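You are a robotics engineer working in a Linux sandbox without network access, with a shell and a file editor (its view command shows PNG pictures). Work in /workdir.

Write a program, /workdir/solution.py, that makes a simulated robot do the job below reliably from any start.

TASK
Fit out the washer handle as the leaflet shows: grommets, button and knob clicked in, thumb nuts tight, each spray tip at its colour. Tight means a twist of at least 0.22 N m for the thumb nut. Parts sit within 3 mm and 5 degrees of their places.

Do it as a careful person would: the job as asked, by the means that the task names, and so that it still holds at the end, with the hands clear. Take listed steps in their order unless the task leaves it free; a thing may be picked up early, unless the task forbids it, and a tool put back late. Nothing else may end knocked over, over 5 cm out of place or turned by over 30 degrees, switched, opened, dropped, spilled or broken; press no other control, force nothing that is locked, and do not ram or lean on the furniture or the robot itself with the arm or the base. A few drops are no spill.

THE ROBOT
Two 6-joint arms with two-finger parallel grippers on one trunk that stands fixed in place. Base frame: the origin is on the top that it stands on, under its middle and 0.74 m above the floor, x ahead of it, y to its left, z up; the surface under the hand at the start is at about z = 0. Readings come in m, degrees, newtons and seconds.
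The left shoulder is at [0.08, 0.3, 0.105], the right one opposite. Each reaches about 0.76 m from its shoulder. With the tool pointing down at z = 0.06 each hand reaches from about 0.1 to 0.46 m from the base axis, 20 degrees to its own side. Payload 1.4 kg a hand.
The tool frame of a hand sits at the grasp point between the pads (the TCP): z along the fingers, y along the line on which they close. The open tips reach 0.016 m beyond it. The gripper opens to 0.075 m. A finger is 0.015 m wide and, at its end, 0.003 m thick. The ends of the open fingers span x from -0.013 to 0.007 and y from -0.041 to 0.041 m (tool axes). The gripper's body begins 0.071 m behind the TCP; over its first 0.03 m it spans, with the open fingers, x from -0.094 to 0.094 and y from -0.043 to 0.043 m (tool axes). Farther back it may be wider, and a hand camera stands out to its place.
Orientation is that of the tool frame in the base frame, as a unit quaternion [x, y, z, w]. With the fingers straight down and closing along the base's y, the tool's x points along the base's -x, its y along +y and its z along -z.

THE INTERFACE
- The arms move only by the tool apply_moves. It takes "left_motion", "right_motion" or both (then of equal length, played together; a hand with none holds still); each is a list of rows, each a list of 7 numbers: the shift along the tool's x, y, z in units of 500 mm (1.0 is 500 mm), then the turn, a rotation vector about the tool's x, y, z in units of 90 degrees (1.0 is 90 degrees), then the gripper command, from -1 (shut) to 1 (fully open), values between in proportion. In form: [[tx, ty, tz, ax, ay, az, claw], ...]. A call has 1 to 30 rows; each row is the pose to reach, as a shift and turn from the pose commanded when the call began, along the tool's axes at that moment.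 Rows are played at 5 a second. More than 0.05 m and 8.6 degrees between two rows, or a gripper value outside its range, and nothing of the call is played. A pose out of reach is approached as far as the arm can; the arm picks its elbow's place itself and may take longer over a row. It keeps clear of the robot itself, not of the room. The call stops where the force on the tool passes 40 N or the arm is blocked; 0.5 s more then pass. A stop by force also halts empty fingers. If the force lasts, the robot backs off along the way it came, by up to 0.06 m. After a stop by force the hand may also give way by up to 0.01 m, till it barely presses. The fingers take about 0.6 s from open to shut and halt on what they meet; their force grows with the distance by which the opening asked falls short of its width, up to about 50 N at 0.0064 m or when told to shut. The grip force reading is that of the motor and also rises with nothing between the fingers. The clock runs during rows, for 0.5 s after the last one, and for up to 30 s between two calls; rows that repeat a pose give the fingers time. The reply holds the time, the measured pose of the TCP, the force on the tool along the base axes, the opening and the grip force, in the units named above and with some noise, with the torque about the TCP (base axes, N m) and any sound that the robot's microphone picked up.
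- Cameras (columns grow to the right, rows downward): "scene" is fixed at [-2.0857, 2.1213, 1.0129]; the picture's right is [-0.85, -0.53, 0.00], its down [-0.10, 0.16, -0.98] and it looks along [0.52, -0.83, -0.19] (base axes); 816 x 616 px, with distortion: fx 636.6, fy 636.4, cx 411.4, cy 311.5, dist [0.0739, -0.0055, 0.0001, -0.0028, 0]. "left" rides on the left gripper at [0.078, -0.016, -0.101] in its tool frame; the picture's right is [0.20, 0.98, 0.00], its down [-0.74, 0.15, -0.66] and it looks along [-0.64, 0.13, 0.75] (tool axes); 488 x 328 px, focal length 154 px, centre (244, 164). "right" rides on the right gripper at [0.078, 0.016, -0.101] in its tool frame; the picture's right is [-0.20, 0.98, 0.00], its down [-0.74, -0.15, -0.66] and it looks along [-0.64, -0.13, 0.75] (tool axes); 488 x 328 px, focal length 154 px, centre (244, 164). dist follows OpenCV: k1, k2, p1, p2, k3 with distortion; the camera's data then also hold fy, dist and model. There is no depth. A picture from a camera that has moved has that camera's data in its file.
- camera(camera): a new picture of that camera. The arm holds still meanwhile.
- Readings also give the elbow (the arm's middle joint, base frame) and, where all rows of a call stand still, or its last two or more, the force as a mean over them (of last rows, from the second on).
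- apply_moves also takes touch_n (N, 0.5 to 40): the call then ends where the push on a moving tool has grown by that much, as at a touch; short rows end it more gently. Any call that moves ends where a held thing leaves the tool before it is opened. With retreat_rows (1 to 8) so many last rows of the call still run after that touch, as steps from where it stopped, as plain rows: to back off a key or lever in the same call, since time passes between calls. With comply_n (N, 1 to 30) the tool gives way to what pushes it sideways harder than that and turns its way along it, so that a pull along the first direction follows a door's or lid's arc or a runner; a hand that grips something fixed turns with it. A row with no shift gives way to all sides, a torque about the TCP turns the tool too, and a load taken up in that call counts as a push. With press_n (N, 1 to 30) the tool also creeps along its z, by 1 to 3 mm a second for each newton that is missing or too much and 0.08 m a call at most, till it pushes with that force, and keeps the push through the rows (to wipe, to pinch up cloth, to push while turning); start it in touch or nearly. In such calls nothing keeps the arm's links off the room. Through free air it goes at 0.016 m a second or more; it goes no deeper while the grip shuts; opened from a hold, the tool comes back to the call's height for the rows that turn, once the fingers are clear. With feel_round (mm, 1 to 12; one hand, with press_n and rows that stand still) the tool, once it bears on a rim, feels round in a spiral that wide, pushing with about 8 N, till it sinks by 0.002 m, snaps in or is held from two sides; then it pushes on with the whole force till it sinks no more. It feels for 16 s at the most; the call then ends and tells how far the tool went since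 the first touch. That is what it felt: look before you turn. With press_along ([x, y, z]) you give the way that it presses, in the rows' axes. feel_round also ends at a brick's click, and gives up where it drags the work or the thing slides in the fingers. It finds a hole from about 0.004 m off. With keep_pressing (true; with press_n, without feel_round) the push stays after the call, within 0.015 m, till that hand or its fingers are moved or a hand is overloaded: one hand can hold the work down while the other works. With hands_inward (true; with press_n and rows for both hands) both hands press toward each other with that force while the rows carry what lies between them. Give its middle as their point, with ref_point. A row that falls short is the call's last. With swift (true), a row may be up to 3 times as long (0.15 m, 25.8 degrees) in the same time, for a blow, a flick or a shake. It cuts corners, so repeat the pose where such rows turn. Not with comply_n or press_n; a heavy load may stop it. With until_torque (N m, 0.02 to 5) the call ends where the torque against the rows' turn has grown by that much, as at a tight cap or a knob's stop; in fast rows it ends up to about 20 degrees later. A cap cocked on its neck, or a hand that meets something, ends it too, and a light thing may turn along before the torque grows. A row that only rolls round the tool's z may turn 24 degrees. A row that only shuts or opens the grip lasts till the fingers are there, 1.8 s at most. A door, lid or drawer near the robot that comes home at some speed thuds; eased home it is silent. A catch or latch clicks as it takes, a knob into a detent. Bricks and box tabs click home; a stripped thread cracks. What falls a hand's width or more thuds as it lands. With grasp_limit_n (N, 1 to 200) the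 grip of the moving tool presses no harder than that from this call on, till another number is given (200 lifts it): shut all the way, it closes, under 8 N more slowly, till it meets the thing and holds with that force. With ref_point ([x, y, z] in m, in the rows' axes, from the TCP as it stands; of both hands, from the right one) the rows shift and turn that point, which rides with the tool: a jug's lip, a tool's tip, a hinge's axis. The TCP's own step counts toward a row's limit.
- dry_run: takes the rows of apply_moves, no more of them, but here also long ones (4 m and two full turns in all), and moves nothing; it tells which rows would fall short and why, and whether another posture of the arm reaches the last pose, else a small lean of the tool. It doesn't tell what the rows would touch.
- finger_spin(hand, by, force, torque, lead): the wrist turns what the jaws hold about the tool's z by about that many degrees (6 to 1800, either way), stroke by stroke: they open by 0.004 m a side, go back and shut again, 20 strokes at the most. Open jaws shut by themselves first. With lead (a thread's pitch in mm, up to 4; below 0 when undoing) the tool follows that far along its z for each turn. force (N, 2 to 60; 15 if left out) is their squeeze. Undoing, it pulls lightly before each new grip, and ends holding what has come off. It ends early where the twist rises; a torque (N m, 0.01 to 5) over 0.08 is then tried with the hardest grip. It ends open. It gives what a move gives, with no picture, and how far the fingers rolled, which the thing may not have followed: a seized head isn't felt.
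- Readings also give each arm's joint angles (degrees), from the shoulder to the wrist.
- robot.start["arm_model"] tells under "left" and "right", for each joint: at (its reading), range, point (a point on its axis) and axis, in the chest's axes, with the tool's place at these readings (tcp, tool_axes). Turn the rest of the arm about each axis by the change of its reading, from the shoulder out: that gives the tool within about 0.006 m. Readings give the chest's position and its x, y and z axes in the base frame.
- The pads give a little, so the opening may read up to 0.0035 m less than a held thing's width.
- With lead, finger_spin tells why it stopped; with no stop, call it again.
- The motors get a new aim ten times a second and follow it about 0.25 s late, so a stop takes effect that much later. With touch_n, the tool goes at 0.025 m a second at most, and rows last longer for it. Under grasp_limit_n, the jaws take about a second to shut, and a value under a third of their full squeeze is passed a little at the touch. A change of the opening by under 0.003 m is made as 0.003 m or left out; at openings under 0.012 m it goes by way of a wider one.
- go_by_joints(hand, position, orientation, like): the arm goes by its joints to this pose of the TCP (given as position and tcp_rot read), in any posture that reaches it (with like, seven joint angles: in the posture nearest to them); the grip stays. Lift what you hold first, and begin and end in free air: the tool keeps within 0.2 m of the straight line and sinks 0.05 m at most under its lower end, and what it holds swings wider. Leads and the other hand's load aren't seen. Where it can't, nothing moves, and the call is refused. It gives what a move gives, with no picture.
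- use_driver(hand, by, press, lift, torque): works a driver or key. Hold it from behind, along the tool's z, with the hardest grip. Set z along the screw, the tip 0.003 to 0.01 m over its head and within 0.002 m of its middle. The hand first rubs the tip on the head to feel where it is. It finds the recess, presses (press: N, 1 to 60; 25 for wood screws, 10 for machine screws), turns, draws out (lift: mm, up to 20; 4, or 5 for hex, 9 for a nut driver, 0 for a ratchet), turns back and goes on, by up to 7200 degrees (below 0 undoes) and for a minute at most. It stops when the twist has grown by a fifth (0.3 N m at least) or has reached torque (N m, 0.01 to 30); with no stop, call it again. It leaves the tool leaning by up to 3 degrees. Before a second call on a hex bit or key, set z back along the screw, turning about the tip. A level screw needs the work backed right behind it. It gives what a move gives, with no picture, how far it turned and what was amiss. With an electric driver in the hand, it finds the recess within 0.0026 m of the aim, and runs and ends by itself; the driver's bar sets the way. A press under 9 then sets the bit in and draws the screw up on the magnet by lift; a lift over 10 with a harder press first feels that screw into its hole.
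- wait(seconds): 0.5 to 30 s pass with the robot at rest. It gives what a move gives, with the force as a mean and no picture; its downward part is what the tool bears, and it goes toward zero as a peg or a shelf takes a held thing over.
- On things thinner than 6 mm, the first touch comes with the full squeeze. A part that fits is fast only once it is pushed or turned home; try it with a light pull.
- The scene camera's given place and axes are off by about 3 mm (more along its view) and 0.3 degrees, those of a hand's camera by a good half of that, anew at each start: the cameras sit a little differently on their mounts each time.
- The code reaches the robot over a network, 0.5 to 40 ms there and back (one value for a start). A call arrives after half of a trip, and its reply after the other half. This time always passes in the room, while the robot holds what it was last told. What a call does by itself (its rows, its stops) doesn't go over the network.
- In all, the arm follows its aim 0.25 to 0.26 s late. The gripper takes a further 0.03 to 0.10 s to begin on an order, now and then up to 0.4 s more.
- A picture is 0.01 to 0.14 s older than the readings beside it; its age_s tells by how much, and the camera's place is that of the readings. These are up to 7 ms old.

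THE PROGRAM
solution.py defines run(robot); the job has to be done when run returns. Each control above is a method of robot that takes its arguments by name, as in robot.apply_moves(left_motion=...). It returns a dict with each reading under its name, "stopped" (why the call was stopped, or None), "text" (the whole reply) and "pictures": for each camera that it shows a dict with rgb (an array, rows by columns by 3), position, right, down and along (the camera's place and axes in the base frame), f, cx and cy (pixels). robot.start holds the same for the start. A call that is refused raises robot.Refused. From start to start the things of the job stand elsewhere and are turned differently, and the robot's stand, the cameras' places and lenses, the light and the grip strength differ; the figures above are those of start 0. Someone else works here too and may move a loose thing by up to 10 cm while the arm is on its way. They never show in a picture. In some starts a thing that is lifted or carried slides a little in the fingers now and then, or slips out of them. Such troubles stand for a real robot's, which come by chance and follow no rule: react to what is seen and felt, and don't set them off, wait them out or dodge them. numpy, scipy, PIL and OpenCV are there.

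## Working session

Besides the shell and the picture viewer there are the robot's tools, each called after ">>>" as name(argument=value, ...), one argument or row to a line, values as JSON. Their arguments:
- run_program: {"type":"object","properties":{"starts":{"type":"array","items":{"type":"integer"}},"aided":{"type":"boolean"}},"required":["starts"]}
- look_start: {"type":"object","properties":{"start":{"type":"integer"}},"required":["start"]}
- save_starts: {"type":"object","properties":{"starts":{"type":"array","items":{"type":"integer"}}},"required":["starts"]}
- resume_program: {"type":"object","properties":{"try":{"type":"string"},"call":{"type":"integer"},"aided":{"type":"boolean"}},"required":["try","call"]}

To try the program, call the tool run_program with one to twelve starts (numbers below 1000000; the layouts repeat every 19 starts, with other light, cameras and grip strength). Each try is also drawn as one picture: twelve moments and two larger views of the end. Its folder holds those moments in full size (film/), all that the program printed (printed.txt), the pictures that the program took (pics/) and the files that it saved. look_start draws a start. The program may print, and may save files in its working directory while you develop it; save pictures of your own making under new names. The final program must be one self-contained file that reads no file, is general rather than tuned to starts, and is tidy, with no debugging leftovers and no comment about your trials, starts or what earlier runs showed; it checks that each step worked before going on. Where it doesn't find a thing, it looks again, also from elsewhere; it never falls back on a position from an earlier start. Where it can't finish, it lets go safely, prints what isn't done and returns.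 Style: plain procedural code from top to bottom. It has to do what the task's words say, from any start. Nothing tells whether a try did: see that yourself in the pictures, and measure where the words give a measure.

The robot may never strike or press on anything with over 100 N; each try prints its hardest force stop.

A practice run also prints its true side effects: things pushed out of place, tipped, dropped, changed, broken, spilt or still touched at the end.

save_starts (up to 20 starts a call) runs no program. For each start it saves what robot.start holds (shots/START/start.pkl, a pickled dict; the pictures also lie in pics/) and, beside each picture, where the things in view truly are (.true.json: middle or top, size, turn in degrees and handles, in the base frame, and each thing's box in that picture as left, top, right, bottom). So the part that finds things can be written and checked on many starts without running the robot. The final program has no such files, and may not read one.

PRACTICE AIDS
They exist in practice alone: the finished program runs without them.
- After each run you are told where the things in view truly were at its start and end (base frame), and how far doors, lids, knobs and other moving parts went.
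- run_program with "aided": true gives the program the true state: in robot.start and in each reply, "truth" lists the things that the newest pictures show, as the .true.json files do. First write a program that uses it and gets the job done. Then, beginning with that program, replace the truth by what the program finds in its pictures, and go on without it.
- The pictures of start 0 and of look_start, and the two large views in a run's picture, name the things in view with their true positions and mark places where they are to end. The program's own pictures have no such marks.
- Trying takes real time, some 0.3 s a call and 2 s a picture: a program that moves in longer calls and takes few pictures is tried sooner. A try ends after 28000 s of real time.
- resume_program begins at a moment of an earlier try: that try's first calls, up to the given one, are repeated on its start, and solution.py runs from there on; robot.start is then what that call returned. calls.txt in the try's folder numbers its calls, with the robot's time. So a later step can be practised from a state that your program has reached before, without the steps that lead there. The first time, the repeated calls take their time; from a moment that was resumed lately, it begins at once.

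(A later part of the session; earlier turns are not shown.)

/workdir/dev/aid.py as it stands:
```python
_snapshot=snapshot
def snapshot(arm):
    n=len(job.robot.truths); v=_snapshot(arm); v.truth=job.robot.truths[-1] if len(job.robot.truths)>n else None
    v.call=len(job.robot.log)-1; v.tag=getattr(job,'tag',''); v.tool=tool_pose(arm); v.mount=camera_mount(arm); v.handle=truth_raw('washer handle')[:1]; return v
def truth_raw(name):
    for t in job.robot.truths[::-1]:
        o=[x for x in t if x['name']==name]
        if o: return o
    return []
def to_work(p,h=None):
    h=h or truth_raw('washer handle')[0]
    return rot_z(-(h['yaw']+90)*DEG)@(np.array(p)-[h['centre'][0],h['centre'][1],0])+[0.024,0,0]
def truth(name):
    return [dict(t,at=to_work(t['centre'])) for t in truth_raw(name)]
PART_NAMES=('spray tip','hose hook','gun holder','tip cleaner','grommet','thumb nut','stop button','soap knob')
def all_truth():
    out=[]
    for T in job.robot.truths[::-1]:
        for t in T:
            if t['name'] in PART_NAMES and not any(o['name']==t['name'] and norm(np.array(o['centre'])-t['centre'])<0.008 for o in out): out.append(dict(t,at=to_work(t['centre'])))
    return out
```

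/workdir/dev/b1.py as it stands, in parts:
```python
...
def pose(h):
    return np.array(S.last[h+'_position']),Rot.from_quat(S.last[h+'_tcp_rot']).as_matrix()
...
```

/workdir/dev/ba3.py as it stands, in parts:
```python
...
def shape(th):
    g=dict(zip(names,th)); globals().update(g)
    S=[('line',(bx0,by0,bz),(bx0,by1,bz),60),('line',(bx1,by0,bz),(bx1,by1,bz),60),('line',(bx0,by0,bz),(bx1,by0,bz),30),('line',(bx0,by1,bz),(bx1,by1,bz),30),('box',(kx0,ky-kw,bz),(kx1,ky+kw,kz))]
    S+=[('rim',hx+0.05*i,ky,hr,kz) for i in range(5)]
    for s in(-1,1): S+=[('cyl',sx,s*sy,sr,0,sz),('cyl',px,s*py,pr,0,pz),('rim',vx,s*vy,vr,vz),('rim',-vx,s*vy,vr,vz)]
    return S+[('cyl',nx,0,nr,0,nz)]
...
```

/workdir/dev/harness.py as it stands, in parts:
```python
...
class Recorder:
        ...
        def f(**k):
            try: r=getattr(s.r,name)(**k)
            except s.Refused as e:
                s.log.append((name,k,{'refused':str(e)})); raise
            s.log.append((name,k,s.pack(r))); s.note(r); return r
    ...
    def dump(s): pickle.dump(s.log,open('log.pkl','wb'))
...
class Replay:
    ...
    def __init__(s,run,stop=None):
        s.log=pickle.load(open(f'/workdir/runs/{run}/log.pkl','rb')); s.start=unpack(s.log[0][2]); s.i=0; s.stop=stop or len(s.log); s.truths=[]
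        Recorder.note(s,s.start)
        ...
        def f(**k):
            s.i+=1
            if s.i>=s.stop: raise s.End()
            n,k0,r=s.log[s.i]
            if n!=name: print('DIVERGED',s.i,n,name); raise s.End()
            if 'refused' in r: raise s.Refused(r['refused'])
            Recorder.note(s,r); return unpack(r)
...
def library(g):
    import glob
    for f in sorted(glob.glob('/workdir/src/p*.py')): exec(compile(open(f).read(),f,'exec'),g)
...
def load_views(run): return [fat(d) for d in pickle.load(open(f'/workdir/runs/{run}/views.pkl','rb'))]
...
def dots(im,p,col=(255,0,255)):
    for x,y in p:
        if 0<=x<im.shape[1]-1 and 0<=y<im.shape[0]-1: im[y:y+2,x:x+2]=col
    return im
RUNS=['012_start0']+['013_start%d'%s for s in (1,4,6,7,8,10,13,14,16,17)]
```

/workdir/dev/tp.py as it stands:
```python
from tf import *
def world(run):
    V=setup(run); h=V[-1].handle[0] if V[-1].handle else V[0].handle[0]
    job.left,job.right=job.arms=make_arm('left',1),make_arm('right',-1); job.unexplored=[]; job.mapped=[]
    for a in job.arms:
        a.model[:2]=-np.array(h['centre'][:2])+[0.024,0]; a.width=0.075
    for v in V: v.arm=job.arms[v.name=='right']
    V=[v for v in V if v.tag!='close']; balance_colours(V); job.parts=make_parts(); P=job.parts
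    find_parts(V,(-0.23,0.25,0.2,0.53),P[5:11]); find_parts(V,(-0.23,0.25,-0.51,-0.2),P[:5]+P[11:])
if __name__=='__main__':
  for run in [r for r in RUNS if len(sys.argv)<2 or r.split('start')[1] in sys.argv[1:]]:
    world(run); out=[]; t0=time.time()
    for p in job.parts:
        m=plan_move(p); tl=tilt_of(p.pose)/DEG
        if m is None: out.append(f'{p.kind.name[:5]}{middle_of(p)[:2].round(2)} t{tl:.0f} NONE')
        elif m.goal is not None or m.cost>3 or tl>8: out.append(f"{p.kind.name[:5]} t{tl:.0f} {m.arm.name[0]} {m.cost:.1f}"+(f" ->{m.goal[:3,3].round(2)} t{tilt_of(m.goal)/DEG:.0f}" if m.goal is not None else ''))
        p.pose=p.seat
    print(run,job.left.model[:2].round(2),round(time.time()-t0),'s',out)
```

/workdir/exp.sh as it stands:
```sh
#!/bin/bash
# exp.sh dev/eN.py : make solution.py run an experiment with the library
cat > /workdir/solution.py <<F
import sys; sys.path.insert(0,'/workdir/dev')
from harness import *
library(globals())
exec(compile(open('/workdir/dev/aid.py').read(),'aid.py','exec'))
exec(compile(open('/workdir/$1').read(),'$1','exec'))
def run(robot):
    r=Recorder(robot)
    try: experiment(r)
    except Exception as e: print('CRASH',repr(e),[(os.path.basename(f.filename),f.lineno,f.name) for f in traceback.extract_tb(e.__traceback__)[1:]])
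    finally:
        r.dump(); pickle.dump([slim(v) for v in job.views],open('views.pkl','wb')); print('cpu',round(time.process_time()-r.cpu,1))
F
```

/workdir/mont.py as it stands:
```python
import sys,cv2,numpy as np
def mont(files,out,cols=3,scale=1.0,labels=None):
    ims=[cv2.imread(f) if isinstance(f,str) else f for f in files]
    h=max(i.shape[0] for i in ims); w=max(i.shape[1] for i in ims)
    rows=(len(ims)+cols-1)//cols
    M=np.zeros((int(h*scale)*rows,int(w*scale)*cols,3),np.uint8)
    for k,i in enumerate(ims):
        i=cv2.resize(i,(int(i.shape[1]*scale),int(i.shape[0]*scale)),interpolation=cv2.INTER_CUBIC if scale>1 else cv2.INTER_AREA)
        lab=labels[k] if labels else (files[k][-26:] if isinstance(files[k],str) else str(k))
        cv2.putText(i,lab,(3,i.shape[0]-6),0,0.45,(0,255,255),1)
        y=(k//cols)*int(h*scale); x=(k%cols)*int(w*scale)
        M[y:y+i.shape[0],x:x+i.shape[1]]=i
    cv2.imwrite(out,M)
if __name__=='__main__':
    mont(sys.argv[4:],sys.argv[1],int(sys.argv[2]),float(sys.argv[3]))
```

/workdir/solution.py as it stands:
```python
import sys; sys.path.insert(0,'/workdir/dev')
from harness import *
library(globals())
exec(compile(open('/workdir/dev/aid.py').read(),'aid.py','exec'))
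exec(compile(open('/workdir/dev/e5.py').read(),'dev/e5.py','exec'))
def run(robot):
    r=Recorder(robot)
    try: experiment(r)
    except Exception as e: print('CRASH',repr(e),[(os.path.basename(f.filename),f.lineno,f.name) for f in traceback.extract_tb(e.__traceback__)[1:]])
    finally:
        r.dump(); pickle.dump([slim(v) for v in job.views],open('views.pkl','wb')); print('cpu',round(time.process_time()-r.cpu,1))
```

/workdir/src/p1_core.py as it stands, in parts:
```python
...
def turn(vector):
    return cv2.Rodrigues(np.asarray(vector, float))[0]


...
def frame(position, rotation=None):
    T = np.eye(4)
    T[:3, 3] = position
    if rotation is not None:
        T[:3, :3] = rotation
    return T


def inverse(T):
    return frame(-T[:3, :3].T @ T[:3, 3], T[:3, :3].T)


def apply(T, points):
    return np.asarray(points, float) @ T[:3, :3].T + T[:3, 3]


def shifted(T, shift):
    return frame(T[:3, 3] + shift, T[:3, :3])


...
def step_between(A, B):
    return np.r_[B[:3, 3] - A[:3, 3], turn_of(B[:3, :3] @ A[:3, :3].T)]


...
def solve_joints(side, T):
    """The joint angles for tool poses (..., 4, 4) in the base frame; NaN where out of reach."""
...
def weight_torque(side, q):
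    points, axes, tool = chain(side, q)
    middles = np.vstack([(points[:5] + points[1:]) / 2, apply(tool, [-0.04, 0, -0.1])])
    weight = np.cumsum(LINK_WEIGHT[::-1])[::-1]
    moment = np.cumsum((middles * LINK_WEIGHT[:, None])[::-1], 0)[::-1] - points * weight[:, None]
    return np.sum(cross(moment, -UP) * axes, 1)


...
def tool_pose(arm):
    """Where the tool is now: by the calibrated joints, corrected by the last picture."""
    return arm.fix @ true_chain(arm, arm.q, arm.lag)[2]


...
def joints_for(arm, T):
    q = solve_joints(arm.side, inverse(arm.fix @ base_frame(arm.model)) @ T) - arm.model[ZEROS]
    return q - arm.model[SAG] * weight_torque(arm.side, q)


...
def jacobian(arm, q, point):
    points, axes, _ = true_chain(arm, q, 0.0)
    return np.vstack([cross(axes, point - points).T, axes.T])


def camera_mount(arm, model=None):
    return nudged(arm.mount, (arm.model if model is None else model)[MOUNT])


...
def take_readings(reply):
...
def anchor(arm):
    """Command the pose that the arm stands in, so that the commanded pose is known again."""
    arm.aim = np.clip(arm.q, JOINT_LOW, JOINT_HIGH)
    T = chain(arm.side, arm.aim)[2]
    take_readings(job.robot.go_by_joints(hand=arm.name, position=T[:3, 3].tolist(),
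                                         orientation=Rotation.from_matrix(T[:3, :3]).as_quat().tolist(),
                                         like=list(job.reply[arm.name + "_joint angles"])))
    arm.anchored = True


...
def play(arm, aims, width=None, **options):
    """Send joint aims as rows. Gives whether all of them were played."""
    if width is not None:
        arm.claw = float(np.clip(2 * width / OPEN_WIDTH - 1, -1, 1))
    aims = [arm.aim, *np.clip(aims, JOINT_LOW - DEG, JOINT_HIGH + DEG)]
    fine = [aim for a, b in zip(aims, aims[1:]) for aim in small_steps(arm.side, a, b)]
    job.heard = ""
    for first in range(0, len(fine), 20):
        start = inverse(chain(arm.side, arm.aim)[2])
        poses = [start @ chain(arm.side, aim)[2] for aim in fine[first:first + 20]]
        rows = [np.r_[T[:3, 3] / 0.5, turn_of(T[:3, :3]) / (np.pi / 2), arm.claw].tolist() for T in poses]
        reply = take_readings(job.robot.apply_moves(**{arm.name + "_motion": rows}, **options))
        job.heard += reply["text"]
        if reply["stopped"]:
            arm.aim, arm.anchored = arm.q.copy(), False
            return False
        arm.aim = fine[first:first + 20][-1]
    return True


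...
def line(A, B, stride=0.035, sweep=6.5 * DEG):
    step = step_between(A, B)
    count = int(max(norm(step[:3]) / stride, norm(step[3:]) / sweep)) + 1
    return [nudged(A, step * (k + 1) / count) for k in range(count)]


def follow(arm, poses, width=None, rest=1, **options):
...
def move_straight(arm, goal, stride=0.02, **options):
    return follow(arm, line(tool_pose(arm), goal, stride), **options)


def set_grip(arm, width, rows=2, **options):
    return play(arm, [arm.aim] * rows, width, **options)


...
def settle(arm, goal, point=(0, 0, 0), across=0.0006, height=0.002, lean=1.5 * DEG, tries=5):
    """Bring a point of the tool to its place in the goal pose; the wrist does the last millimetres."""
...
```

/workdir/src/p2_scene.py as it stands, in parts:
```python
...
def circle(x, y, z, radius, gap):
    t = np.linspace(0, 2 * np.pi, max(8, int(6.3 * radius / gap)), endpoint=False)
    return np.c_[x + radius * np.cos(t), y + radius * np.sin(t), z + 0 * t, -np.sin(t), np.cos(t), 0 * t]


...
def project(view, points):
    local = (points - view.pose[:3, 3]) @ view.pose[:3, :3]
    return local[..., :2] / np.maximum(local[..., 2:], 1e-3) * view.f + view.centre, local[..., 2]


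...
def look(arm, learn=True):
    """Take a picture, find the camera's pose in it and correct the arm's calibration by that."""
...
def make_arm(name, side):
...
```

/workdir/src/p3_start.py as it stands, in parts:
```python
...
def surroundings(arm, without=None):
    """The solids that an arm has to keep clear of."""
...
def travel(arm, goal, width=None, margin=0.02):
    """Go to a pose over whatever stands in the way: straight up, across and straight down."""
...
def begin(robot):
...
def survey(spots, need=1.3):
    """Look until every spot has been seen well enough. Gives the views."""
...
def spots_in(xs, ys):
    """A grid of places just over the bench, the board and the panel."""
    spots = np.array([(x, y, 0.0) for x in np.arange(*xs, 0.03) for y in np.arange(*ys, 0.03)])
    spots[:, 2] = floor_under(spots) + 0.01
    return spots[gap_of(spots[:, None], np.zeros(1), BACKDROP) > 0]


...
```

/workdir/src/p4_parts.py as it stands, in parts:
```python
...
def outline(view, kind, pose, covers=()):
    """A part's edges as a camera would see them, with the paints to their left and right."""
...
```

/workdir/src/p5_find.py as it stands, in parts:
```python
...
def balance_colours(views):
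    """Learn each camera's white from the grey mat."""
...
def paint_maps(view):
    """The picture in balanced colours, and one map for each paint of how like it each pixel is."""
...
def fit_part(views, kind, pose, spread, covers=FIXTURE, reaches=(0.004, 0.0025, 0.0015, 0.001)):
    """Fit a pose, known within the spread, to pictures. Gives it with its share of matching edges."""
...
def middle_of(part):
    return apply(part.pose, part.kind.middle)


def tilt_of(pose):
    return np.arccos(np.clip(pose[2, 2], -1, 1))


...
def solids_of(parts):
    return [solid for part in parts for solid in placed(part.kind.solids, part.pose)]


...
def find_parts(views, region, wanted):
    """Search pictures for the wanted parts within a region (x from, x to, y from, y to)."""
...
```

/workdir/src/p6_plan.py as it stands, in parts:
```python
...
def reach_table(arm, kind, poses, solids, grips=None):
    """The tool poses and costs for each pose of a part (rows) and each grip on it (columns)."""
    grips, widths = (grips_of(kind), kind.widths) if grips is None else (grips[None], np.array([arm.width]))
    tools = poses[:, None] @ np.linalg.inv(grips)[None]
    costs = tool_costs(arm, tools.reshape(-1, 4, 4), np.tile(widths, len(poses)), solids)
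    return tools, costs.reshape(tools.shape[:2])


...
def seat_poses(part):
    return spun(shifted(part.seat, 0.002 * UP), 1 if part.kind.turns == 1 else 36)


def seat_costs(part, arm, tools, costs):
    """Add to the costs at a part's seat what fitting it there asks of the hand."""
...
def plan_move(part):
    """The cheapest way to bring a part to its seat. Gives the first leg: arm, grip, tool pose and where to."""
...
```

```bash
cd /workdir; cat > dev/e6.py <<'E'
def sounds(text): return ' '.join(l for l in text.replace('\n','. ').split('. ') if any(w in l.lower() for w in('click','thud','crack','sound','heard','stop')))
def ready(robot,sides=(0,1)):
    begin(robot); P=job.parts
    if 1 in sides: survey(spots_in((-0.22,0.24),(-0.5,-0.19)))
    if 0 in sides: survey(spots_in((-0.22,0.24),(0.2,0.52)))
    balance_colours(job.views); V=list(job.views)
    if 0 in sides: find_parts(V,(-0.23,0.25,0.2,0.53),P[5:11])
    if 1 in sides: find_parts(V,(-0.23,0.25,-0.51,-0.2),P[:5]+P[11:])
    job.unexplored=[]
def in_hand(arm,view):
    own=Record(**vars(view)); own.pose=camera_mount(arm); own.fitted=True
    paint_maps(view); own.maps=view.maps
    return fit_part([own],arm.held.kind,arm.grip,np.r_[0.002,0.0006,0.0015,1.5*DEG,4*DEG,1.5*DEG if arm.held.kind.turns==1 else 3*DEG],[])
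def xpick(part):
    m=plan_move(part)
    if m is None or m.goal is not None: return None
    arm=m.arm; use(arm); travel(arm,shifted(m.tool,0.04*UP),m.width+SPARE_WIDTH+0.003)
    v=look(arm); f=fit_part([v],part.kind,part.pose,STANDING if tilt_of(part.pose)<0.05 else LYING*0.4,FIXTURE+solids_of([p for p in job.parts if p is not part and p.pose is not None]))
    d=middle_of(f)-middle_of(part)
    if f.share<0.5: print(part.kind.name,'not there',round(f.share,2)); return None
    tool=f.pose@inverse(part.pose)@m.tool if part.kind.turns or tilt_of(part.pose)>0.05 else shifted(m.tool,d); part.pose=f.pose
    move_straight(arm,tool); e0=step_between(tool,tool_pose(arm))[:3]; n=len(job.robot.log); ok=settle(arm,tool,across=0.0012,height=0.001,lean=2.5*DEG); e1=step_between(tool,tool_pose(arm))[:3]; n=len(job.robot.log)-n
    set_grip(arm,0,3); arm.held=part; g=inverse(tool_pose(arm))@(shifted(tool,0*UP)@m.grip); arm.grip=g; g[1,3]+=m.grip[1,3]-g[1,3]; w=arm.width
    move_straight(arm,shifted(tool_pose(arm),0.05*UP)); v=look(arm); v.tag='hand'; h=in_hand(arm,v); v.fit=(part.kind.name,v.pose@inverse(camera_mount(arm))@h.pose)
    print(part.kind.name[:7],arm.name[0],'s%.2f'%f.share,'e',(e0*1e3).round(1),n,(e1*1e3).round(1),'w%.1f'%(w*1e3),'hand s%.2f'%h.share,((middle_of(h)-apply(g,part.kind.middle))*1e3).round(1),(step_between(g,h.pose)[3:]/DEG).round())
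    arm.grip=h.pose; return arm
def xhover(arm,part,rise):
    tools,costs=reach_table(arm,part.kind,seat_poses(part),surroundings(arm,part),arm.grip); costs=seat_costs(part,arm,tools,costs)
    if not np.isfinite(costs.min()): costs=reach_table(arm,part.kind,seat_poses(part),[],arm.grip)[1]; print('tight')
    seat=shifted(seat_poses(part)[costs.argmin()],-0.002*UP)
    travel(arm,shifted(seat,rise*UP)@inverse(arm.grip))
    v=look(arm); v.tag='hover'; h=in_hand(arm,v); arm.grip=h.pose; v.fit=(part.kind.name,v.pose@inverse(camera_mount(arm))@h.pose)
    settle(arm,shifted(seat,rise*UP)@inverse(arm.grip),arm.grip[:3,3]); return seat
def where(arm,seat): return ((tool_pose(arm)@arm.grip)[:3,3]-seat[:3,3])*1e3
def pushing(arm,tool,force,point):
    q=joints_for(arm,tool); tau=jacobian(arm,q,point)[:3].T@(-force*UP)
    return q+tau/STIFFNESS+np.clip(tau/STIFFNESS,-arm.friction,arm.friction)
def xrelease(arm,part,seat):
    tool=tool_pose(arm); follow(arm,[tool],rest=1); set_grip(arm,arm.width+0.012); arm.held=None; move_straight(arm,shifted(tool,0.04*UP))
    v=look(arm); f=fit_part([v],part.kind,seat,np.r_[0.0007,0.0007,0.004,3*DEG,3*DEG,20*DEG],FIXTURE[:2]); v.tag='done'; v.fit=(part.kind.name,f.pose); part.pose=seat
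    print('   seen s%.2f'%f.share,((f.pose[:3,3]-seat[:3,3])*1e3).round(1))
def experiment(robot):
    ready(robot); P=job.parts
    for k,part in enumerate([P[2],P[3],P[4],P[5],P[6],P[13],P[14],P[16]]):
        if part.pose is None or tilt_of(part.pose)>0.2: continue
        if part is P[13] and not P[2].fitted or part is P[14] and not P[3].fitted: continue
        arm=xpick(part)
        if not arm: continue
        depth=PANEL_Z-part.seat[2,3]+(0.012 if part.kind is KNOB else 0.007 if part.kind in TIPS else 0)
        seat=xhover(arm,part,depth+0.005); a=where(arm,seat); tool=seat@inverse(arm.grip)
        move_straight(arm,tool,0.004); b=where(arm,seat); out=sounds(job.heard)
        for F in (4,8,12,16,21,26):
            ok=play(arm,[pushing(arm,tool,F,seat[:3,3])]*2); out+=' %d:%.1f'%(F,where(arm,seat)[2])+sounds(job.heard)
            if not ok or 'click' in out: break
        print('   hover',a.round(1),'down',b.round(1),out,where(arm,seat).round(1),arm.force)
        if not arm.anchored: anchor(arm)
        xrelease(arm,part,seat); part.fitted=True
    print(job.reply['clock'])
E
./exp.sh dev/e6.py
```

```text
(no output)
```

>>> run_program(
  starts=[1,6,2],
  aided=true,
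)

```text
start 1: the program ran to its end; ended at 347 s after 252 calls; force stops 0; side effects: none; picture: runs/014_start1/film.png
truly, at the start (base frame, m): washer handle middle [0.339, 0.09, 0.037], turned -90.0 degrees; spray tip middle [0.325, -0.296, 0.029], turned -104.0 degrees; spray tip middle [0.408, -0.229, 0.033], turned 10.0 degrees; spray tip middle [0.131, -0.238, 0.017], turned 179.0 degrees; spray tip middle [0.36, -0.25, 0.033], turned -90.0 degrees; spray tip middle [0.262, -0.229, 0.033], turned -50.0 degrees; hose hook middle [0.152, 0.416, 0.035], turned 71.0 degrees; gun holder middle [0.383, 0.35, 0.038], turned -90.0 degrees; tip cleaner middle [0.393, -0.295, 0.033], turned 14.0 degrees; grommet middle [0.219, -0.145, 0.02], turned -176.0 degrees; grommet middle [0.308, -0.211, 0.02], turned -176.0 degrees; grommet middle [0.335, -0.17, 0.02], turned -90.0 degrees; grommet middle [0.395, -0.17, 0.02], turned -90.0 degrees; grommet middle [0.438, -0.173, 0.02], turned -15.0 degrees; thumb nut middle [0.26, 0.511, 0.021], turned 60.0 degrees; thumb nut middle [0.301, 0.44, 0.021], turned -27.0 degrees
truly, at the end (base frame, m): washer handle middle [0.339, 0.09, 0.037], turned -90.0 degrees; spray tip middle [0.325, -0.296, 0.029], turned -104.0 degrees; spray tip middle [0.407, -0.207, 0.023], turned 0.0 degrees; spray tip middle [0.375, 0.09, 0.055], turned 95.0 degrees; spray tip middle [0.375, 0.039, 0.055], turned -41.0 degrees; spray tip middle [0.261, -0.207, 0.023], turned 1.0 degrees; hose hook middle [0.152, 0.416, 0.035], turned 71.0 degrees; gun holder middle [0.383, 0.35, 0.038], turned -90.0 degrees; tip cleaner middle [0.276, 0.024, 0.049], turned 67.0 degrees; grommet middle [0.219, -0.145, 0.02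], turned -176.0 degrees; grommet middle [0.375, 0.04, 0.047], turned 149.0 degrees; grommet middle [0.375, -0.01, 0.047], turned -83.0 degrees; grommet middle [0.395, -0.17, 0.02], turned -90.0 degrees; grommet middle [0.375, 0.09, 0.047], turned 14.0 degrees; thumb nut middle [0.26, 0.511, 0.021], turned 60.0 degrees; thumb nut middle [0.301, 0.44, 0.021], turned -26.0 degrees
grommet r s0.88 e [-1.2  0.2  1. ] 1 [-0.5  0.1  0.9] w12.8 hand s0.35 [-0.5  0.2  1.2] [-0.  0.  0.]
   hover [-0.4  0.6  9.6] down [-1.4  1.7  0.7]  4:-0.7 8:-1.4 12:-2.4 16:-3.3 21:-6.6heard: snap 26:-12.4 [ -6.3  -3.6 -12.4] [-1.7 -2.8 24.7]
   seen s0.72 [0.1 0.2 0.3]
grommet r s0.77 e [-0.7 -0.1 -0.8] 0 [-0.7 -0.1 -0.8] w12.2 hand s0.35 [-0.7 -0.2  0.2] [-0. -1.  0.]
   hover [-1.7 -2.  11.4] down [-2.2 -1.3  7.6]  4:6.4 8:0.5 12:-0.2 16:-0.7 21:-2.9 26:-4.5 [-3.4 -2.9 -4.5] [ 0.6  1.2 28.4]
   seen s0.80 [0.  0.1 1.3]
grommet r s0.85 e [-3.3 -0.3 -2.5] 2 [ 0.4 -0.6  0.2] w12.2 hand s0.40 [-1.6  0.4  0.8] [-0. -3.  0.]
   hover [-0.5 -0.5 14. ] down [-1.5 -1.7  5.3]  4:-1.3heard: snap 8:-2.0heard: pop 12:-2.5 16:-3.0 21:-3.9 26:-7.3 [-3.3 -2.1 -7.3] [-1.3 -3.1 25.4]
   seen s0.89 [0.2 0.1 0.1]
stop button not there 0.5
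soap kn l s0.87 e [-1.8  0.4  2.5] 5 [1.1 0.6 0.6] w28.5 hand s0.85 [-1.1  0.3 -0.3] [-0.  0.  0.]
   hover [-0.2  0.6 15.7] down [-2.   0.9 10.5]  4:10.2 8:9.7 12:9.4 16:8.4 21:6.9 26:2.1 [-5.1  3.4  2.1] [-0.1 -0.8 30.1]
   seen s0.46 [-1.  -0.5 -7.2]
green s r s0.81 e [-2.  -1.6 -1.5] 1 [ 0.  -0.4 -0.3] w19.2 hand s0.76 [-0.5 -0.1 -0.5] [-0.  1. -0.]
   hover [-0.1  0.4 22.5] down [-0.8  0.5  1.7]  4:-0.1 8:-1.5 12:-2.1 16:-2.9 21:-5.5 26:-11.2 [ -4.8  -5.2 -11.2] [ 0.5  0.  25.8]
   seen s0.78 [-0.2  0.5  1.5]
white s r s0.63 e [-8.8 -2.2 -1.8] 2 [-0.6 -0.5 -0.7] w19.4 hand s0.61 [ 0.2 -0.1 -0.1] [ 0. -0. -0.]
   hover [ 0.3  0.4 21.1] down [-1.5 -1.3  1.6]  4:-0.4 8:-0.6 12:-1.3 16:-2.7 21:-3.9heard: snap 26:-8.2 [-5.1 -4.4 -8.2] [ 0.7  0.6 27. ]
   seen s0.54 [-0.1 -0.3  0.8]
tip cle r s0.72 e [-2.8 -0.8 -2.5] 2 [-1.2  0.1 -0.5] w13.4 hand s0.84 [ 0.4 -0.3  0.1] [ 0. -1. -0.]
   hover [ 0.8  1.3 22.1] down [ 0.2 -0.1  1. ]  4:-2.2 8:-2.7 12:-3.0 16:-3.5 21:-4.6 26:-6.3 [-1.7 -3.2 -6.3] [ 0.4 -0.1 27.7]
   seen s0.73 [0.2 0.5 0.4]
347.5
cpu 17.4

start 6: the program ran to its end; ended at 164 s after 84 calls; force stops 0; side effects: pan grommet2 is still touched; picture: runs/014_start6/film.png
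truly, at the start (base frame, m): washer handle middle [0.339, 0.09, 0.037], turned -90.0 degrees; spray tip middle [0.332, -0.291, 0.029], turned -64.0 degrees; spray tip middle [0.396, -0.296, 0.029], turned -59.0 degrees; spray tip middle [0.163, -0.288, 0.017], turned -66.0 degrees; spray tip middle [0.36, -0.25, 0.033], turned -90.0 degrees; hose hook middle [0.289, 0.507, 0.04], turned 62.0 degrees; gun holder middle [0.487, 0.506, 0.038], turned 95.0 degrees; tip cleaner middle [0.467, -0.332, 0.019], turned 9.0 degrees; grommet middle [0.15, -0.23, 0.008], turned -50.0 degrees; grommet middle [0.335, -0.17, 0.02], turned -90.0 degrees; grommet middle [0.395, -0.17, 0.02], turned -90.0 degrees; grommet middle [0.479, -0.169, 0.02], turned -143.0 degrees; thumb nut middle [0.212, 0.378, 0.021], turned 162.0 degrees; thumb nut middle [0.31, 0.41, 0.021], turned 25.0 degrees; stop button middle [0.378, 0.433, 0.024], turned -116.0 degrees; soap knob middle [0.442, 0.331, 0.021], turned -91.0 degrees
truly, at the end (base frame, m): washer handle middle [0.339, 0.09, 0.037], turned -90.0 degrees; spray tip middle [0.332, -0.291, 0.029], turned -64.0 degrees; spray tip middle [0.163, -0.288, 0.017], turned -66.0 degrees; hose hook middle [0.289, 0.507, 0.04], turned 62.0 degrees; gun holder middle [0.487, 0.506, 0.038], turned 95.0 degrees; tip cleaner middle [0.467, -0.332, 0.019], turned 9.0 degrees; grommet middle [0.15, -0.23, 0.008], turned -50.0 degrees; grommet middle [0.369, 0.081, 0.054], turned -110.0 degrees; grommet middle [0.395, -0.17, 0.02], turned -90.0 degrees; grommet middle [0.479, -0.169, 0.02], turned -143.0 degrees; thumb nut middle [0.212, 0.378, 0.021], turned 162.0 degrees; thumb nut middle [0.31, 0.41, 0.021], turned 25.0 degrees; stop button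 middle [0.378, 0.433, 0.024], turned -116.0 degrees; soap knob middle [0.442, 0.331, 0.021], turned -91.0 degrees; handle board middle [0.335, 0.09, 0.016], turned -90.0 degrees; handle panel leaflet middle [0.617, 0.054, 0.133], turned -90.0 degrees
grommet r s0.88 e [-3.4  0.7 -0.5] 1 [ 0.5  1.1 -0.2] w12.2 hand s0.30 [0.5 0.  0.1] [-0. -3.  0.]
tight
  r = _umath_linalg.det(a, signature=signature)
CRASH LinAlgError('SVD did not converge') [('e6.py', 53, 'experiment'), ('p1_core.py', 290, 'play'), ('p1_core.py', 280, 'small_steps'), ('p1_core.py', 91, 'step_between'), ('p1_core.py', 45, 'turn_of'), ('_rotation.pyx', 1159, 'scipy.spatial.transform._rotation.Rotation.from_matrix'), ('_linalg.py', 1862, 'svd'), ('_linalg.py', 172, '_raise_linalgerror_svd_nonconvergence')]
cpu 17.7

start 2: the program ran to its end; ended at 363 s after 258 calls; force stops 0; side effects: pan grommet2 on the floor; picture: runs/014_start2/film.png
truly, at the start (base frame, m): washer handle middle [0.339, 0.09, 0.037], turned -90.0 degrees; spray tip middle [0.321, -0.293, 0.029], turned 120.0 degrees; spray tip middle [0.41, -0.25, 0.033], turned -90.0 degrees; spray tip middle [0.393, -0.293, 0.029], turned 90.0 degrees; spray tip middle [0.26, -0.25, 0.033], turned -90.0 degrees; hose hook middle [0.134, 0.469, 0.028], turned 170.0 degrees; gun holder middle [0.383, 0.35, 0.038], turned -90.0 degrees; tip cleaner middle [0.511, -0.147, 0.021], turned -26.0 degrees; grommet middle [0.215, -0.15, 0.02], turned 176.0 degrees; grommet middle [0.275, -0.17, 0.02], turned -90.0 degrees; grommet middle [0.328, -0.21, 0.02], turned 2.0 degrees; grommet middle [0.395, -0.17, 0.02], turned -90.0 degrees; grommet middle [0.447, -0.208, 0.02], turned 127.0 degrees; thumb nut middle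 [0.242, 0.4, 0.021], turned 43.0 degrees; thumb nut middle [0.331, 0.454, 0.021], turned -81.0 degrees; stop button middle [0.365, 0.516, 0.024], turned 8.0 degrees
truly, at the end (base frame, m): washer handle middle [0.356, 0.109, 0.037], turned -90.0 degrees; spray tip middle [0.321, -0.293, 0.029], turned 120.0 degrees; spray tip middle [0.41, -0.25, 0.033], turned -90.0 degrees; spray tip middle [0.197, -0.207, 0.023], turned 0.0 degrees; spray tip middle [0.379, 0.042, 0.063], turned 143.0 degrees; spray tip middle [0.26, -0.25, 0.033], turned -90.0 degrees; hose hook middle [0.134, 0.469, 0.028], turned 170.0 degrees; gun holder middle [0.377, 0.404, 0.038], turned -69.0 degrees; tip cleaner middle [0.596, -0.099, 0.008], turned 51.0 degrees; grommet middle [0.215, -0.15, 0.02], turned 176.0 degrees; grommet middle [0.393, 0.109, 0.048], turned -113.0 degrees; grommet middle [0.109, -0.691, -0.727], turned -155.0 degrees; grommet middle [0.363, 0.031, 0.057], turned -48.0 degrees; grommet middle [0.447, -0.208, 0.02], turned 127.0 degrees; thumb nut middle [0.242, 0.4, 0.021], turned 43.0 degrees; thumb nut middle [0.331, 0.454, 0.021], turned -81.0 degrees
grommet r s0.86 e [-2.6 -2.  -0.5] 5 [ 1.3 -0.5 -1. ] w12.2 hand s0.30 [-2.2  0.3  0.1] [-0. -3.  0.]
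tight
   hover [18.7 20.9 -0.5] down [17.9 22.   4.1]  4:1.6 8:1.2 12:-0.7 16:-0.8 21:-2.3 26:-4.7 [16.7 21.  -4.7] [ 0.1 -0.3 23. ]
   seen s0.19 [ 0.2 -0.2  4.5]
grommet r s0.80 e [-0.5  1.2 -0.9] 5 [ 0.8 -0.2 -2. ] w12.2 hand s0.30 [-3.1  0.5  0.5] [-0. -1.  0.]
   hover [ 0.1  0.3 13.2] down [-1.2 -0.6  6.2]  4:4.8 8:3.9 12:2.4 16:2.3 21:-0.6 26:-2.2 [-2.8 -1.5 -2.2] [-2.  -2.6 26.7]
   seen s0.18 [0.1 0.4 3.3]
grommet r s0.76 e [ 1.6  0.3 -1.5] 4 [-0.5  0.1 -0.4] w12.2 hand s0.30 [-1.9 -0.  -0.8] [-0. -2.  0.]
   hover [ 0.4  0.3 12.6] down [-0.3 -0.5  7.4]  4:6.5 8:5.6 12:4.8 16:4.4 21:2.1 26:-1.4 [-2.1 -0.8 -1.4] [-2.2 -2.2 27.6]
   seen s0.15 [-0.1  0.2  1. ]
stop bu l s0.61 e [-1.7 -1.1  1.6] 2 [ 0.7  0.3 -0.4] w25.5 hand s0.66 [ 1.3  0.1 -0.4] [ 1.  1. -0.]
   hover [ 0.4 -0.4 14.6] down [-2.   0.1  8.2]  4:8.0 8:7.3 12:7.1 16:6.8 21:5.5 26:2.8 [-3.9  1.3  2.8] [ 2.3 -0.8 32. ]
   seen s0.58 [0.2 0.  5.8]
soap kn l s0.90 e [-2.   0.6  0.7] 5 [-1.3 -0.2 -2.6] w28.5 hand s0.86 [1.5 0.2 1.1] [-0.  1.  0.]
   hover [-1.  -0.  15.5] down [-1.2  0.4  0.2]  4:-0.7 8:-1.1 12:-1.4 16:-1.9 21:-2.3 26:-3.0 [-1.2 -1.  -3. ] [-1.2  0.9 26.6]
   seen s0.81 [ 0.2  0.5 -1.4]
green spray tip not there 0.15
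white s r s0.86 e [-1.8 -0.4 -4.6] 3 [-0.3 -0.8  0.7] w19.6 hand s0.44 [0.5 0.5 0.4] [-1. -0.  1.]
   hover [ 6.3  1.3 22.9] down [2.2 2.1 8.2]  4:6.4 8:5.5 12:4.5 16:3.6 21:0.8 26:-4.4 [-2.7 -0.4 -4.4] [ 0.9  1.6 28.2]
   seen s0.20 [-0.   0.2  2. ]
tip cle r s0.73 e [-1.8 -1.3 -6.5] 5 [ 0.5 -0.2  3.3] w0.0 hand s0.02 [-0.1  0.1 -0. ] [-0. -0. -0.]
   hover [ 0.4  0.3 22.5] down [1.2 0.8 1.4]  4:-10.0 8:-10.6 12:-11.0 16:-11.7 21:-12.7 26:-13.5 [  0.8  -0.8 -13.5] [-2.1 -2.  22.7]
   seen s0.05 [-0.2  0.4 -0.6]
363.3
cpu 20.5
```

```bash
cd /workdir/dev; cat > show.py <<'E'
from harness import *; library(globals())
KINDS={k.name:k for k in TIPS+[CLEANER,GROMMET,NUT,BUTTON,KNOB,HOOK,HOLDER]}
def tiles(run,tags,n=170,pick=None):
    ims=[];L=[]
    for i,v in enumerate(load_views(run)):
        if getattr(v,'fit',None) and v.tag in tags:
            k,T=KINDS[v.fit[0]],v.fit[1]; c=apply(T,k.middle); z=v.pose[:3,3]
            p,d=project(v,c); r=max(int((k.radius*1.25+0.012)*v.f/d),12); x,y=np.rint(p).astype(int); s=n/(2*r)
            M=np.array([[-s,0,n/2+s*x],[0,-s,n/2+s*y]],float); im=cv2.warpAffine(v.image,M,(n,n),flags=cv2.INTER_CUBIC); im=(255*(np.clip(im[...,::-1],0,255)/255)**0.7).astype('u1').copy()
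            e,_=outline(v,k,T,FIXTURE); P=project(v,apply(T,e[::2,:3]))[0]@M[:,:2].T+M[:,2]; dots(im,(P-0.5).round().astype(int)); ims.append(im); L.append(f'{i} {v.tag}')
    return ims,L
if __name__=='__main__':
    ims=[];L=[]
    for run in sys.argv[2:]: a,b=tiles(run,sys.argv[1].split(',')); ims+=a; L+=b
    mont(ims[:54],'/tmp/m.png',9,labels=L)
E
python show.py hand,hover,done 014_start1 014_start2; python - <<'E'
import pickle
for s in (1,2):
    log=pickle.load(open(f'/workdir/runs/014_start{s}/log.pkl','rb'))
    print([(i,r['text'][r['text'].index('heard'):][:40]) for i,(n,k,r) in enumerate(log) if 'heard' in r.get('text','')])
print(log[100][2]['text']); print(log[100][2].keys())
E
```

```text
[(91, 'heard: snap'), (137, 'heard: snap'), (138, 'heard: pop'), (144, 'heard: snap'), (221, 'heard: snap')]
[(203, 'heard: thud, thud, thud')]
clock: 182.7
left_position: [0.2414, 0.5021, 0.1742]
left_tcp_rot: [-0.217, 0.969, 0.028, 0.117]
left_ft_force: [0.7, 1.3, 1.0]
left_torque: [0.01, -0.08, 0.0]
left_gripper_width: 0.0751
left_grip_force: 0.1
left_joint angles: [-47.7, -2.1, 0.0, 94.5, 74.7, 85.0, -21.9]
left_elbow: [0.0672, 0.308, 0.3691]
right_position: [0.3922, -0.1656, 0.0365]
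right_tcp_rot: [-0.192, 0.977, 0.027, 0.09]
right_ft_force: [1.1, 1.1, -2.4]
right_torque: [0.0, -0.07, -0.03]
right_gripper_width: 0.0411
right_grip_force: 0.1
right_joint angles: [21.5, 21.0, 0.0, 99.1, 49.2, 88.8, -0.5]
right_elbow: [0.1671, -0.2581, 0.3519]
right joints allow a turn about the tool's z of: [120.0, -120.0]
chest position: [-0.0001, -0.0001, 0.1052]
chest axes: [[1.0, 0.0, 0.0], [0.0, 1.0, 0.0], [0.0, 0.0, 1.0]]
dict_keys(['stopped', 'text', 'clock', 'left_position', 'left_tcp_rot', 'left_ft_force', 'left_torque', 'left_gripper_width', 'left_grip_force', 'left_joint angles', 'left_elbow', 'right_position', 'right_tcp_rot', 'right_ft_force', 'right_torque', 'right_gripper_width', 'right_grip_force', 'right_joint angles', 'right_elbow', "right joints allow a turn about the tool's z of", 'chest position', 'chest axes', 'truth', 'pictures'])
```

View /tmp/m.png

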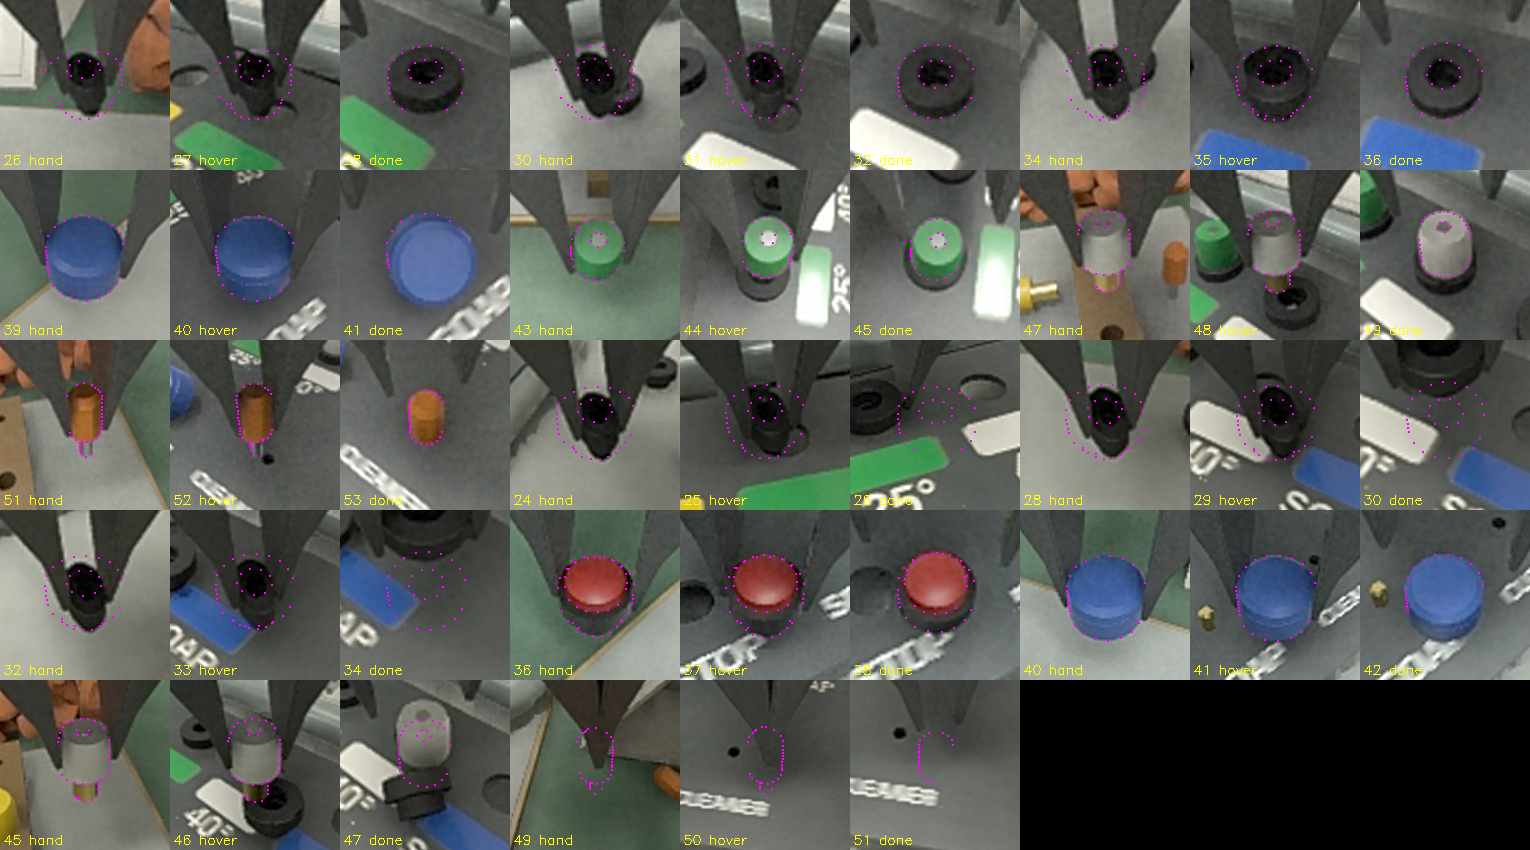

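```bash
cd /workdir
cd dev; cat > fr4.py <<'E'
from harness import *; library(globals())
D=[]
for run in ['014_start1','014_start2','013_start4','013_start8','013_start10']:
    log=pickle.load(open(f'/workdir/runs/{run}/log.pkl','rb')); job.arms=make_arm('left',1),make_arm('right',-1); take_readings(log[0][2]); T={}
    for n,k,r in log[1:]:
        if 'left_position' not in r: continue
        q0={a.name:a.q for a in job.arms}; take_readings(r)
        if n=='go_by_joints': T[k['hand']]=frame(k['position'],Rotation.from_quat(k['orientation']).as_matrix())
        if n=='apply_moves':
            for a in job.arms:
                if a.name+'_motion' in k:
                    rows=np.array(k[a.name+'_motion']); a0=solve_joints(a.side,T[a.name]); aims=np.array([solve_joints(a.side,T[a.name]@frame(w[:3]*0.5,turn(w[3:6]*np.pi/2))) for w in rows]); w=rows[-1]; T[a.name]=T[a.name]@frame(w[:3]*0.5,turn(w[3:6]*np.pi/2))
                    if abs(a.force[2])<7: D.append((run+a.name,q0[a.name]/DEG,a0/DEG,aims/DEG,a.q/DEG,weight_torque(a.side,a.q)))
pickle.dump(D,open('/tmp/D.pkl','wb'))
im=np.full((900,1500,3),255,'u1'); names=sorted({d[0] for d in D}); cols=[tuple(int(c) for c in np.random.default_rng(i).integers(0,220,3)) for i in range(20)]
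for j in range(6):
    ox,oy=250+500*(j%3),225+450*(j//3); cv2.line(im,(ox-240,oy),(ox+240,oy),(0,0,0)); cv2.putText(im,'j%d'%j,(ox-240,oy-190),0,0.7,(0,0,0))
    for g in(-1,-.5,.5,1): cv2.line(im,(ox-240,int(oy-g*150)),(ox+240,int(oy-g*150)),(210,210,210))
    for g in(-8,-2,-.5,0,.5,2,8): x=int(ox+np.arcsinh(g*2)*50); cv2.line(im,(x,oy-200),(x,oy+200),(210,210,210))
    for name,q0,a0,aims,q,tq in D:
        if abs(aims[-1,j]-a0[j])<0.05 or np.isnan(aims[-1,j]): continue
        path=np.r_[q0[j],aims[:,j]]; d=np.diff(path); last=d[np.abs(d)>0.02]
        if len(last)>1 and (np.sign(last[1:])!=np.sign(q[j]-q0[j])).any(): continue
        cv2.circle(im,(int(ox+np.arcsinh((q[j]-q0[j])*2)*50),int(oy-(aims[-1,j]-q[j])*150)),2,cols[names.index(name)],-1)
cv2.imwrite('/tmp/m.png',im)
E
python fr4.py
```

```text
(no output)
```

View /tmp/m.png

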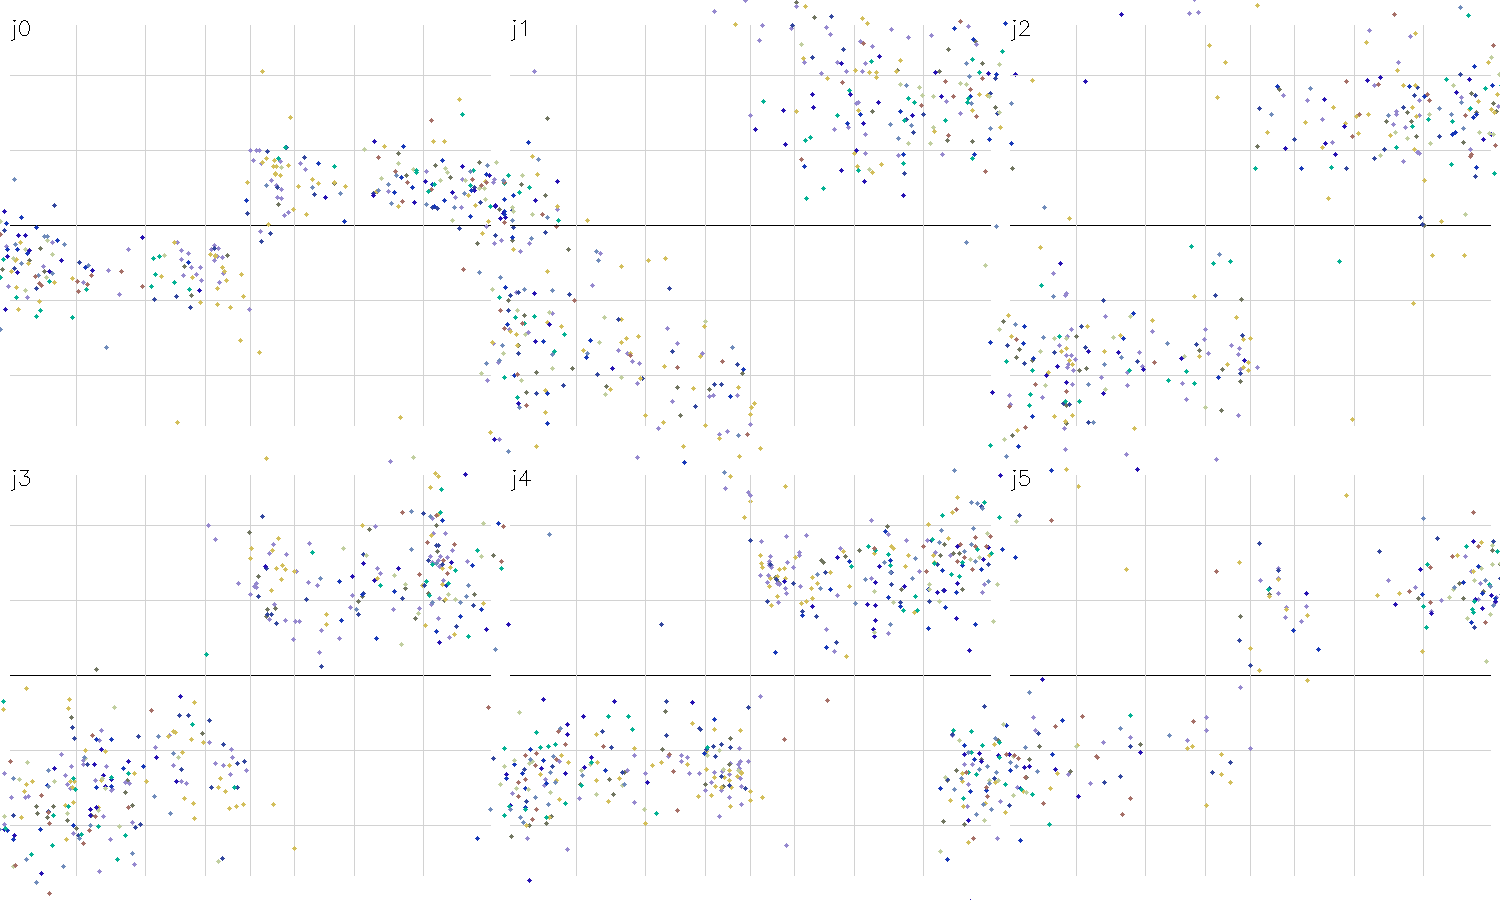

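```bash
cd /workdir/dev; cat > fr5.py <<'E'
from harness import *
D=pickle.load(open('/tmp/D.pkl','rb')); names=sorted({d[0] for d in D})
for j in range(6):
    R=[]
    for name,q0,a0,aims,q,tq in D:
        if abs(aims[-1,j]-a0[j])<0.05 or np.isnan(aims[-1,j]) or abs(q[j]-q0[j])<0.3: continue
        d=np.diff(np.r_[q0[j],aims[:,j]]); last=d[np.abs(d)>0.02]; s=np.sign(q[j]-q0[j])
        if len(last)>1 and (np.sign(last[1:])!=s).any() or not 0.<(aims[-1,j]-q[j])*s<1.6: continue
        R.append((names.index(name),s,aims[-1,j]-q[j],tq[j],q[j],abs(last[-1]),abs(q[j]-q0[j])))
    n,s,y,tq,q,v,dist=np.array(R).T; I=np.eye(len(names))[n.astype(int)]
    def fit(A): c=np.linalg.lstsq(A,y,rcond=None)[0]; return c,np.sqrt(((y-A@c)**2).sum()/(len(y)-A.shape[1]))
    c0,e0=fit(np.c_[s,s*0+1]); c1,e1=fit(np.c_[I*s[:,None],I]); A=np.c_[I*s[:,None],I,s*abs(tq),tq,s*np.log(v),s*np.log(dist)]; c2,e2=fit(A)
    r=y-A@c2; best=[]
    for mult,lab in((1+0*s,'add'),(s,'mul')):
        ks=np.arange(2,400,0.5); P=[sum(abs(np.sum((r*mult*np.exp(1j*k*np.radians(q)))[n==i]))**2/max((n==i).sum(),1) for i in range(len(names)))/np.sum(r**2) for k in ks]; best.append((lab,ks[np.argmax(P)],round(max(P),2),round(np.median(P),2)))
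    print(j,len(y),c0.round(2),'%.2f %.2f %.2f'%(e0,e1,e2),'fr',c1[:len(names)].round(2),'bias',c1[len(names):].round(2),c2[-4:].round(3),best)
E
python fr5.py
```

```text
0 297 [ 0.28 -0.  ] 0.16 0.16 0.16 fr [0.27 0.3  0.21 0.23 0.24 0.36 0.27 0.28 0.28 0.32] bias [-0.04 -0.02  0.04 -0.01  0.04 -0.04  0.05  0.02 -0.05  0.  ] [ 0.     0.    -0.015 -0.003] [('add', np.float64(353.5), np.float64(0.06), np.float64(0.03)), ('mul', np.float64(72.0), np.float64(0.07), np.float64(0.03))]
1 301 [0.86 0.01] 0.33 0.33 0.25 fr [0.75 0.82 0.85 0.85 0.81 0.74 0.88 0.96 0.88 0.92] bias [ 0.05  0.01  0.   -0.06  0.01 -0.03  0.07  0.05  0.03  0.02] [ 0.078 -0.01   0.062 -0.029] [('add', np.float64(4.5), np.float64(0.1), np.float64(0.03)), ('mul', np.float64(325.0), np.float64(0.07), np.float64(0.03))]
2 291 [ 0.82 -0.09] 0.28 0.29 0.28 fr [0.84 0.91 0.81 0.83 0.77 0.81 0.87 0.86 0.72 0.81] bias [ 0.06 -0.16 -0.1  -0.08 -0.1  -0.1  -0.13 -0.08 -0.15 -0.07] [0.162 0.067 0.03  0.007] [('add', np.float64(246.5), np.float64(0.08), np.float64(0.03)), ('mul', np.float64(110.5), np.float64(0.07), np.float64(0.03))]
3 326 [ 0.71 -0.05] 0.28 0.28 0.26 fr [0.77 0.87 0.67 0.7  0.77 0.79 0.72 0.68 0.62 0.67] bias [-0.13 -0.01 -0.11 -0.07 -0.06 -0.07 -0.07 -0.05 -0.02  0.06] [ 0.356 -0.047  0.059  0.009] [('add', np.float64(257.5), np.float64(0.06), np.float64(0.03)), ('mul', np.float64(204.5), np.float64(0.05), np.float64(0.03))]
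4 341 [0.67 0.02] 0.22 0.20 0.18 fr [0.76 0.75 0.62 0.54 0.63 0.7  0.77 0.71 0.56 0.7 ] bias [ 0.02  0.1  -0.04  0.   -0.01  0.08  0.01 -0.02  0.06  0.03] [ 0.666 -0.965  0.034  0.011] [('add', np.float64(76.0), np.float64(0.06), np.float64(0.03)), ('mul', np.float64(235.5), np.float64(0.05), np.float64(0.03))]
5 284 [ 0.64 -0.  ] 0.24 0.23 0.22 fr [0.67 0.67 0.61 0.66 0.69 0.62 0.63 0.58 0.67 0.71] bias [ 0.06  0.03 -0.08  0.01 -0.08  0.02 -0.02  0.    0.07 -0.01] [ -1.984 -10.916  -0.034   0.076] [('add', np.float64(211.5), np.float64(0.09), np.float64(0.04)), ('mul', np.float64(113.5), np.float64(0.08), np.float64(0.04))]
```

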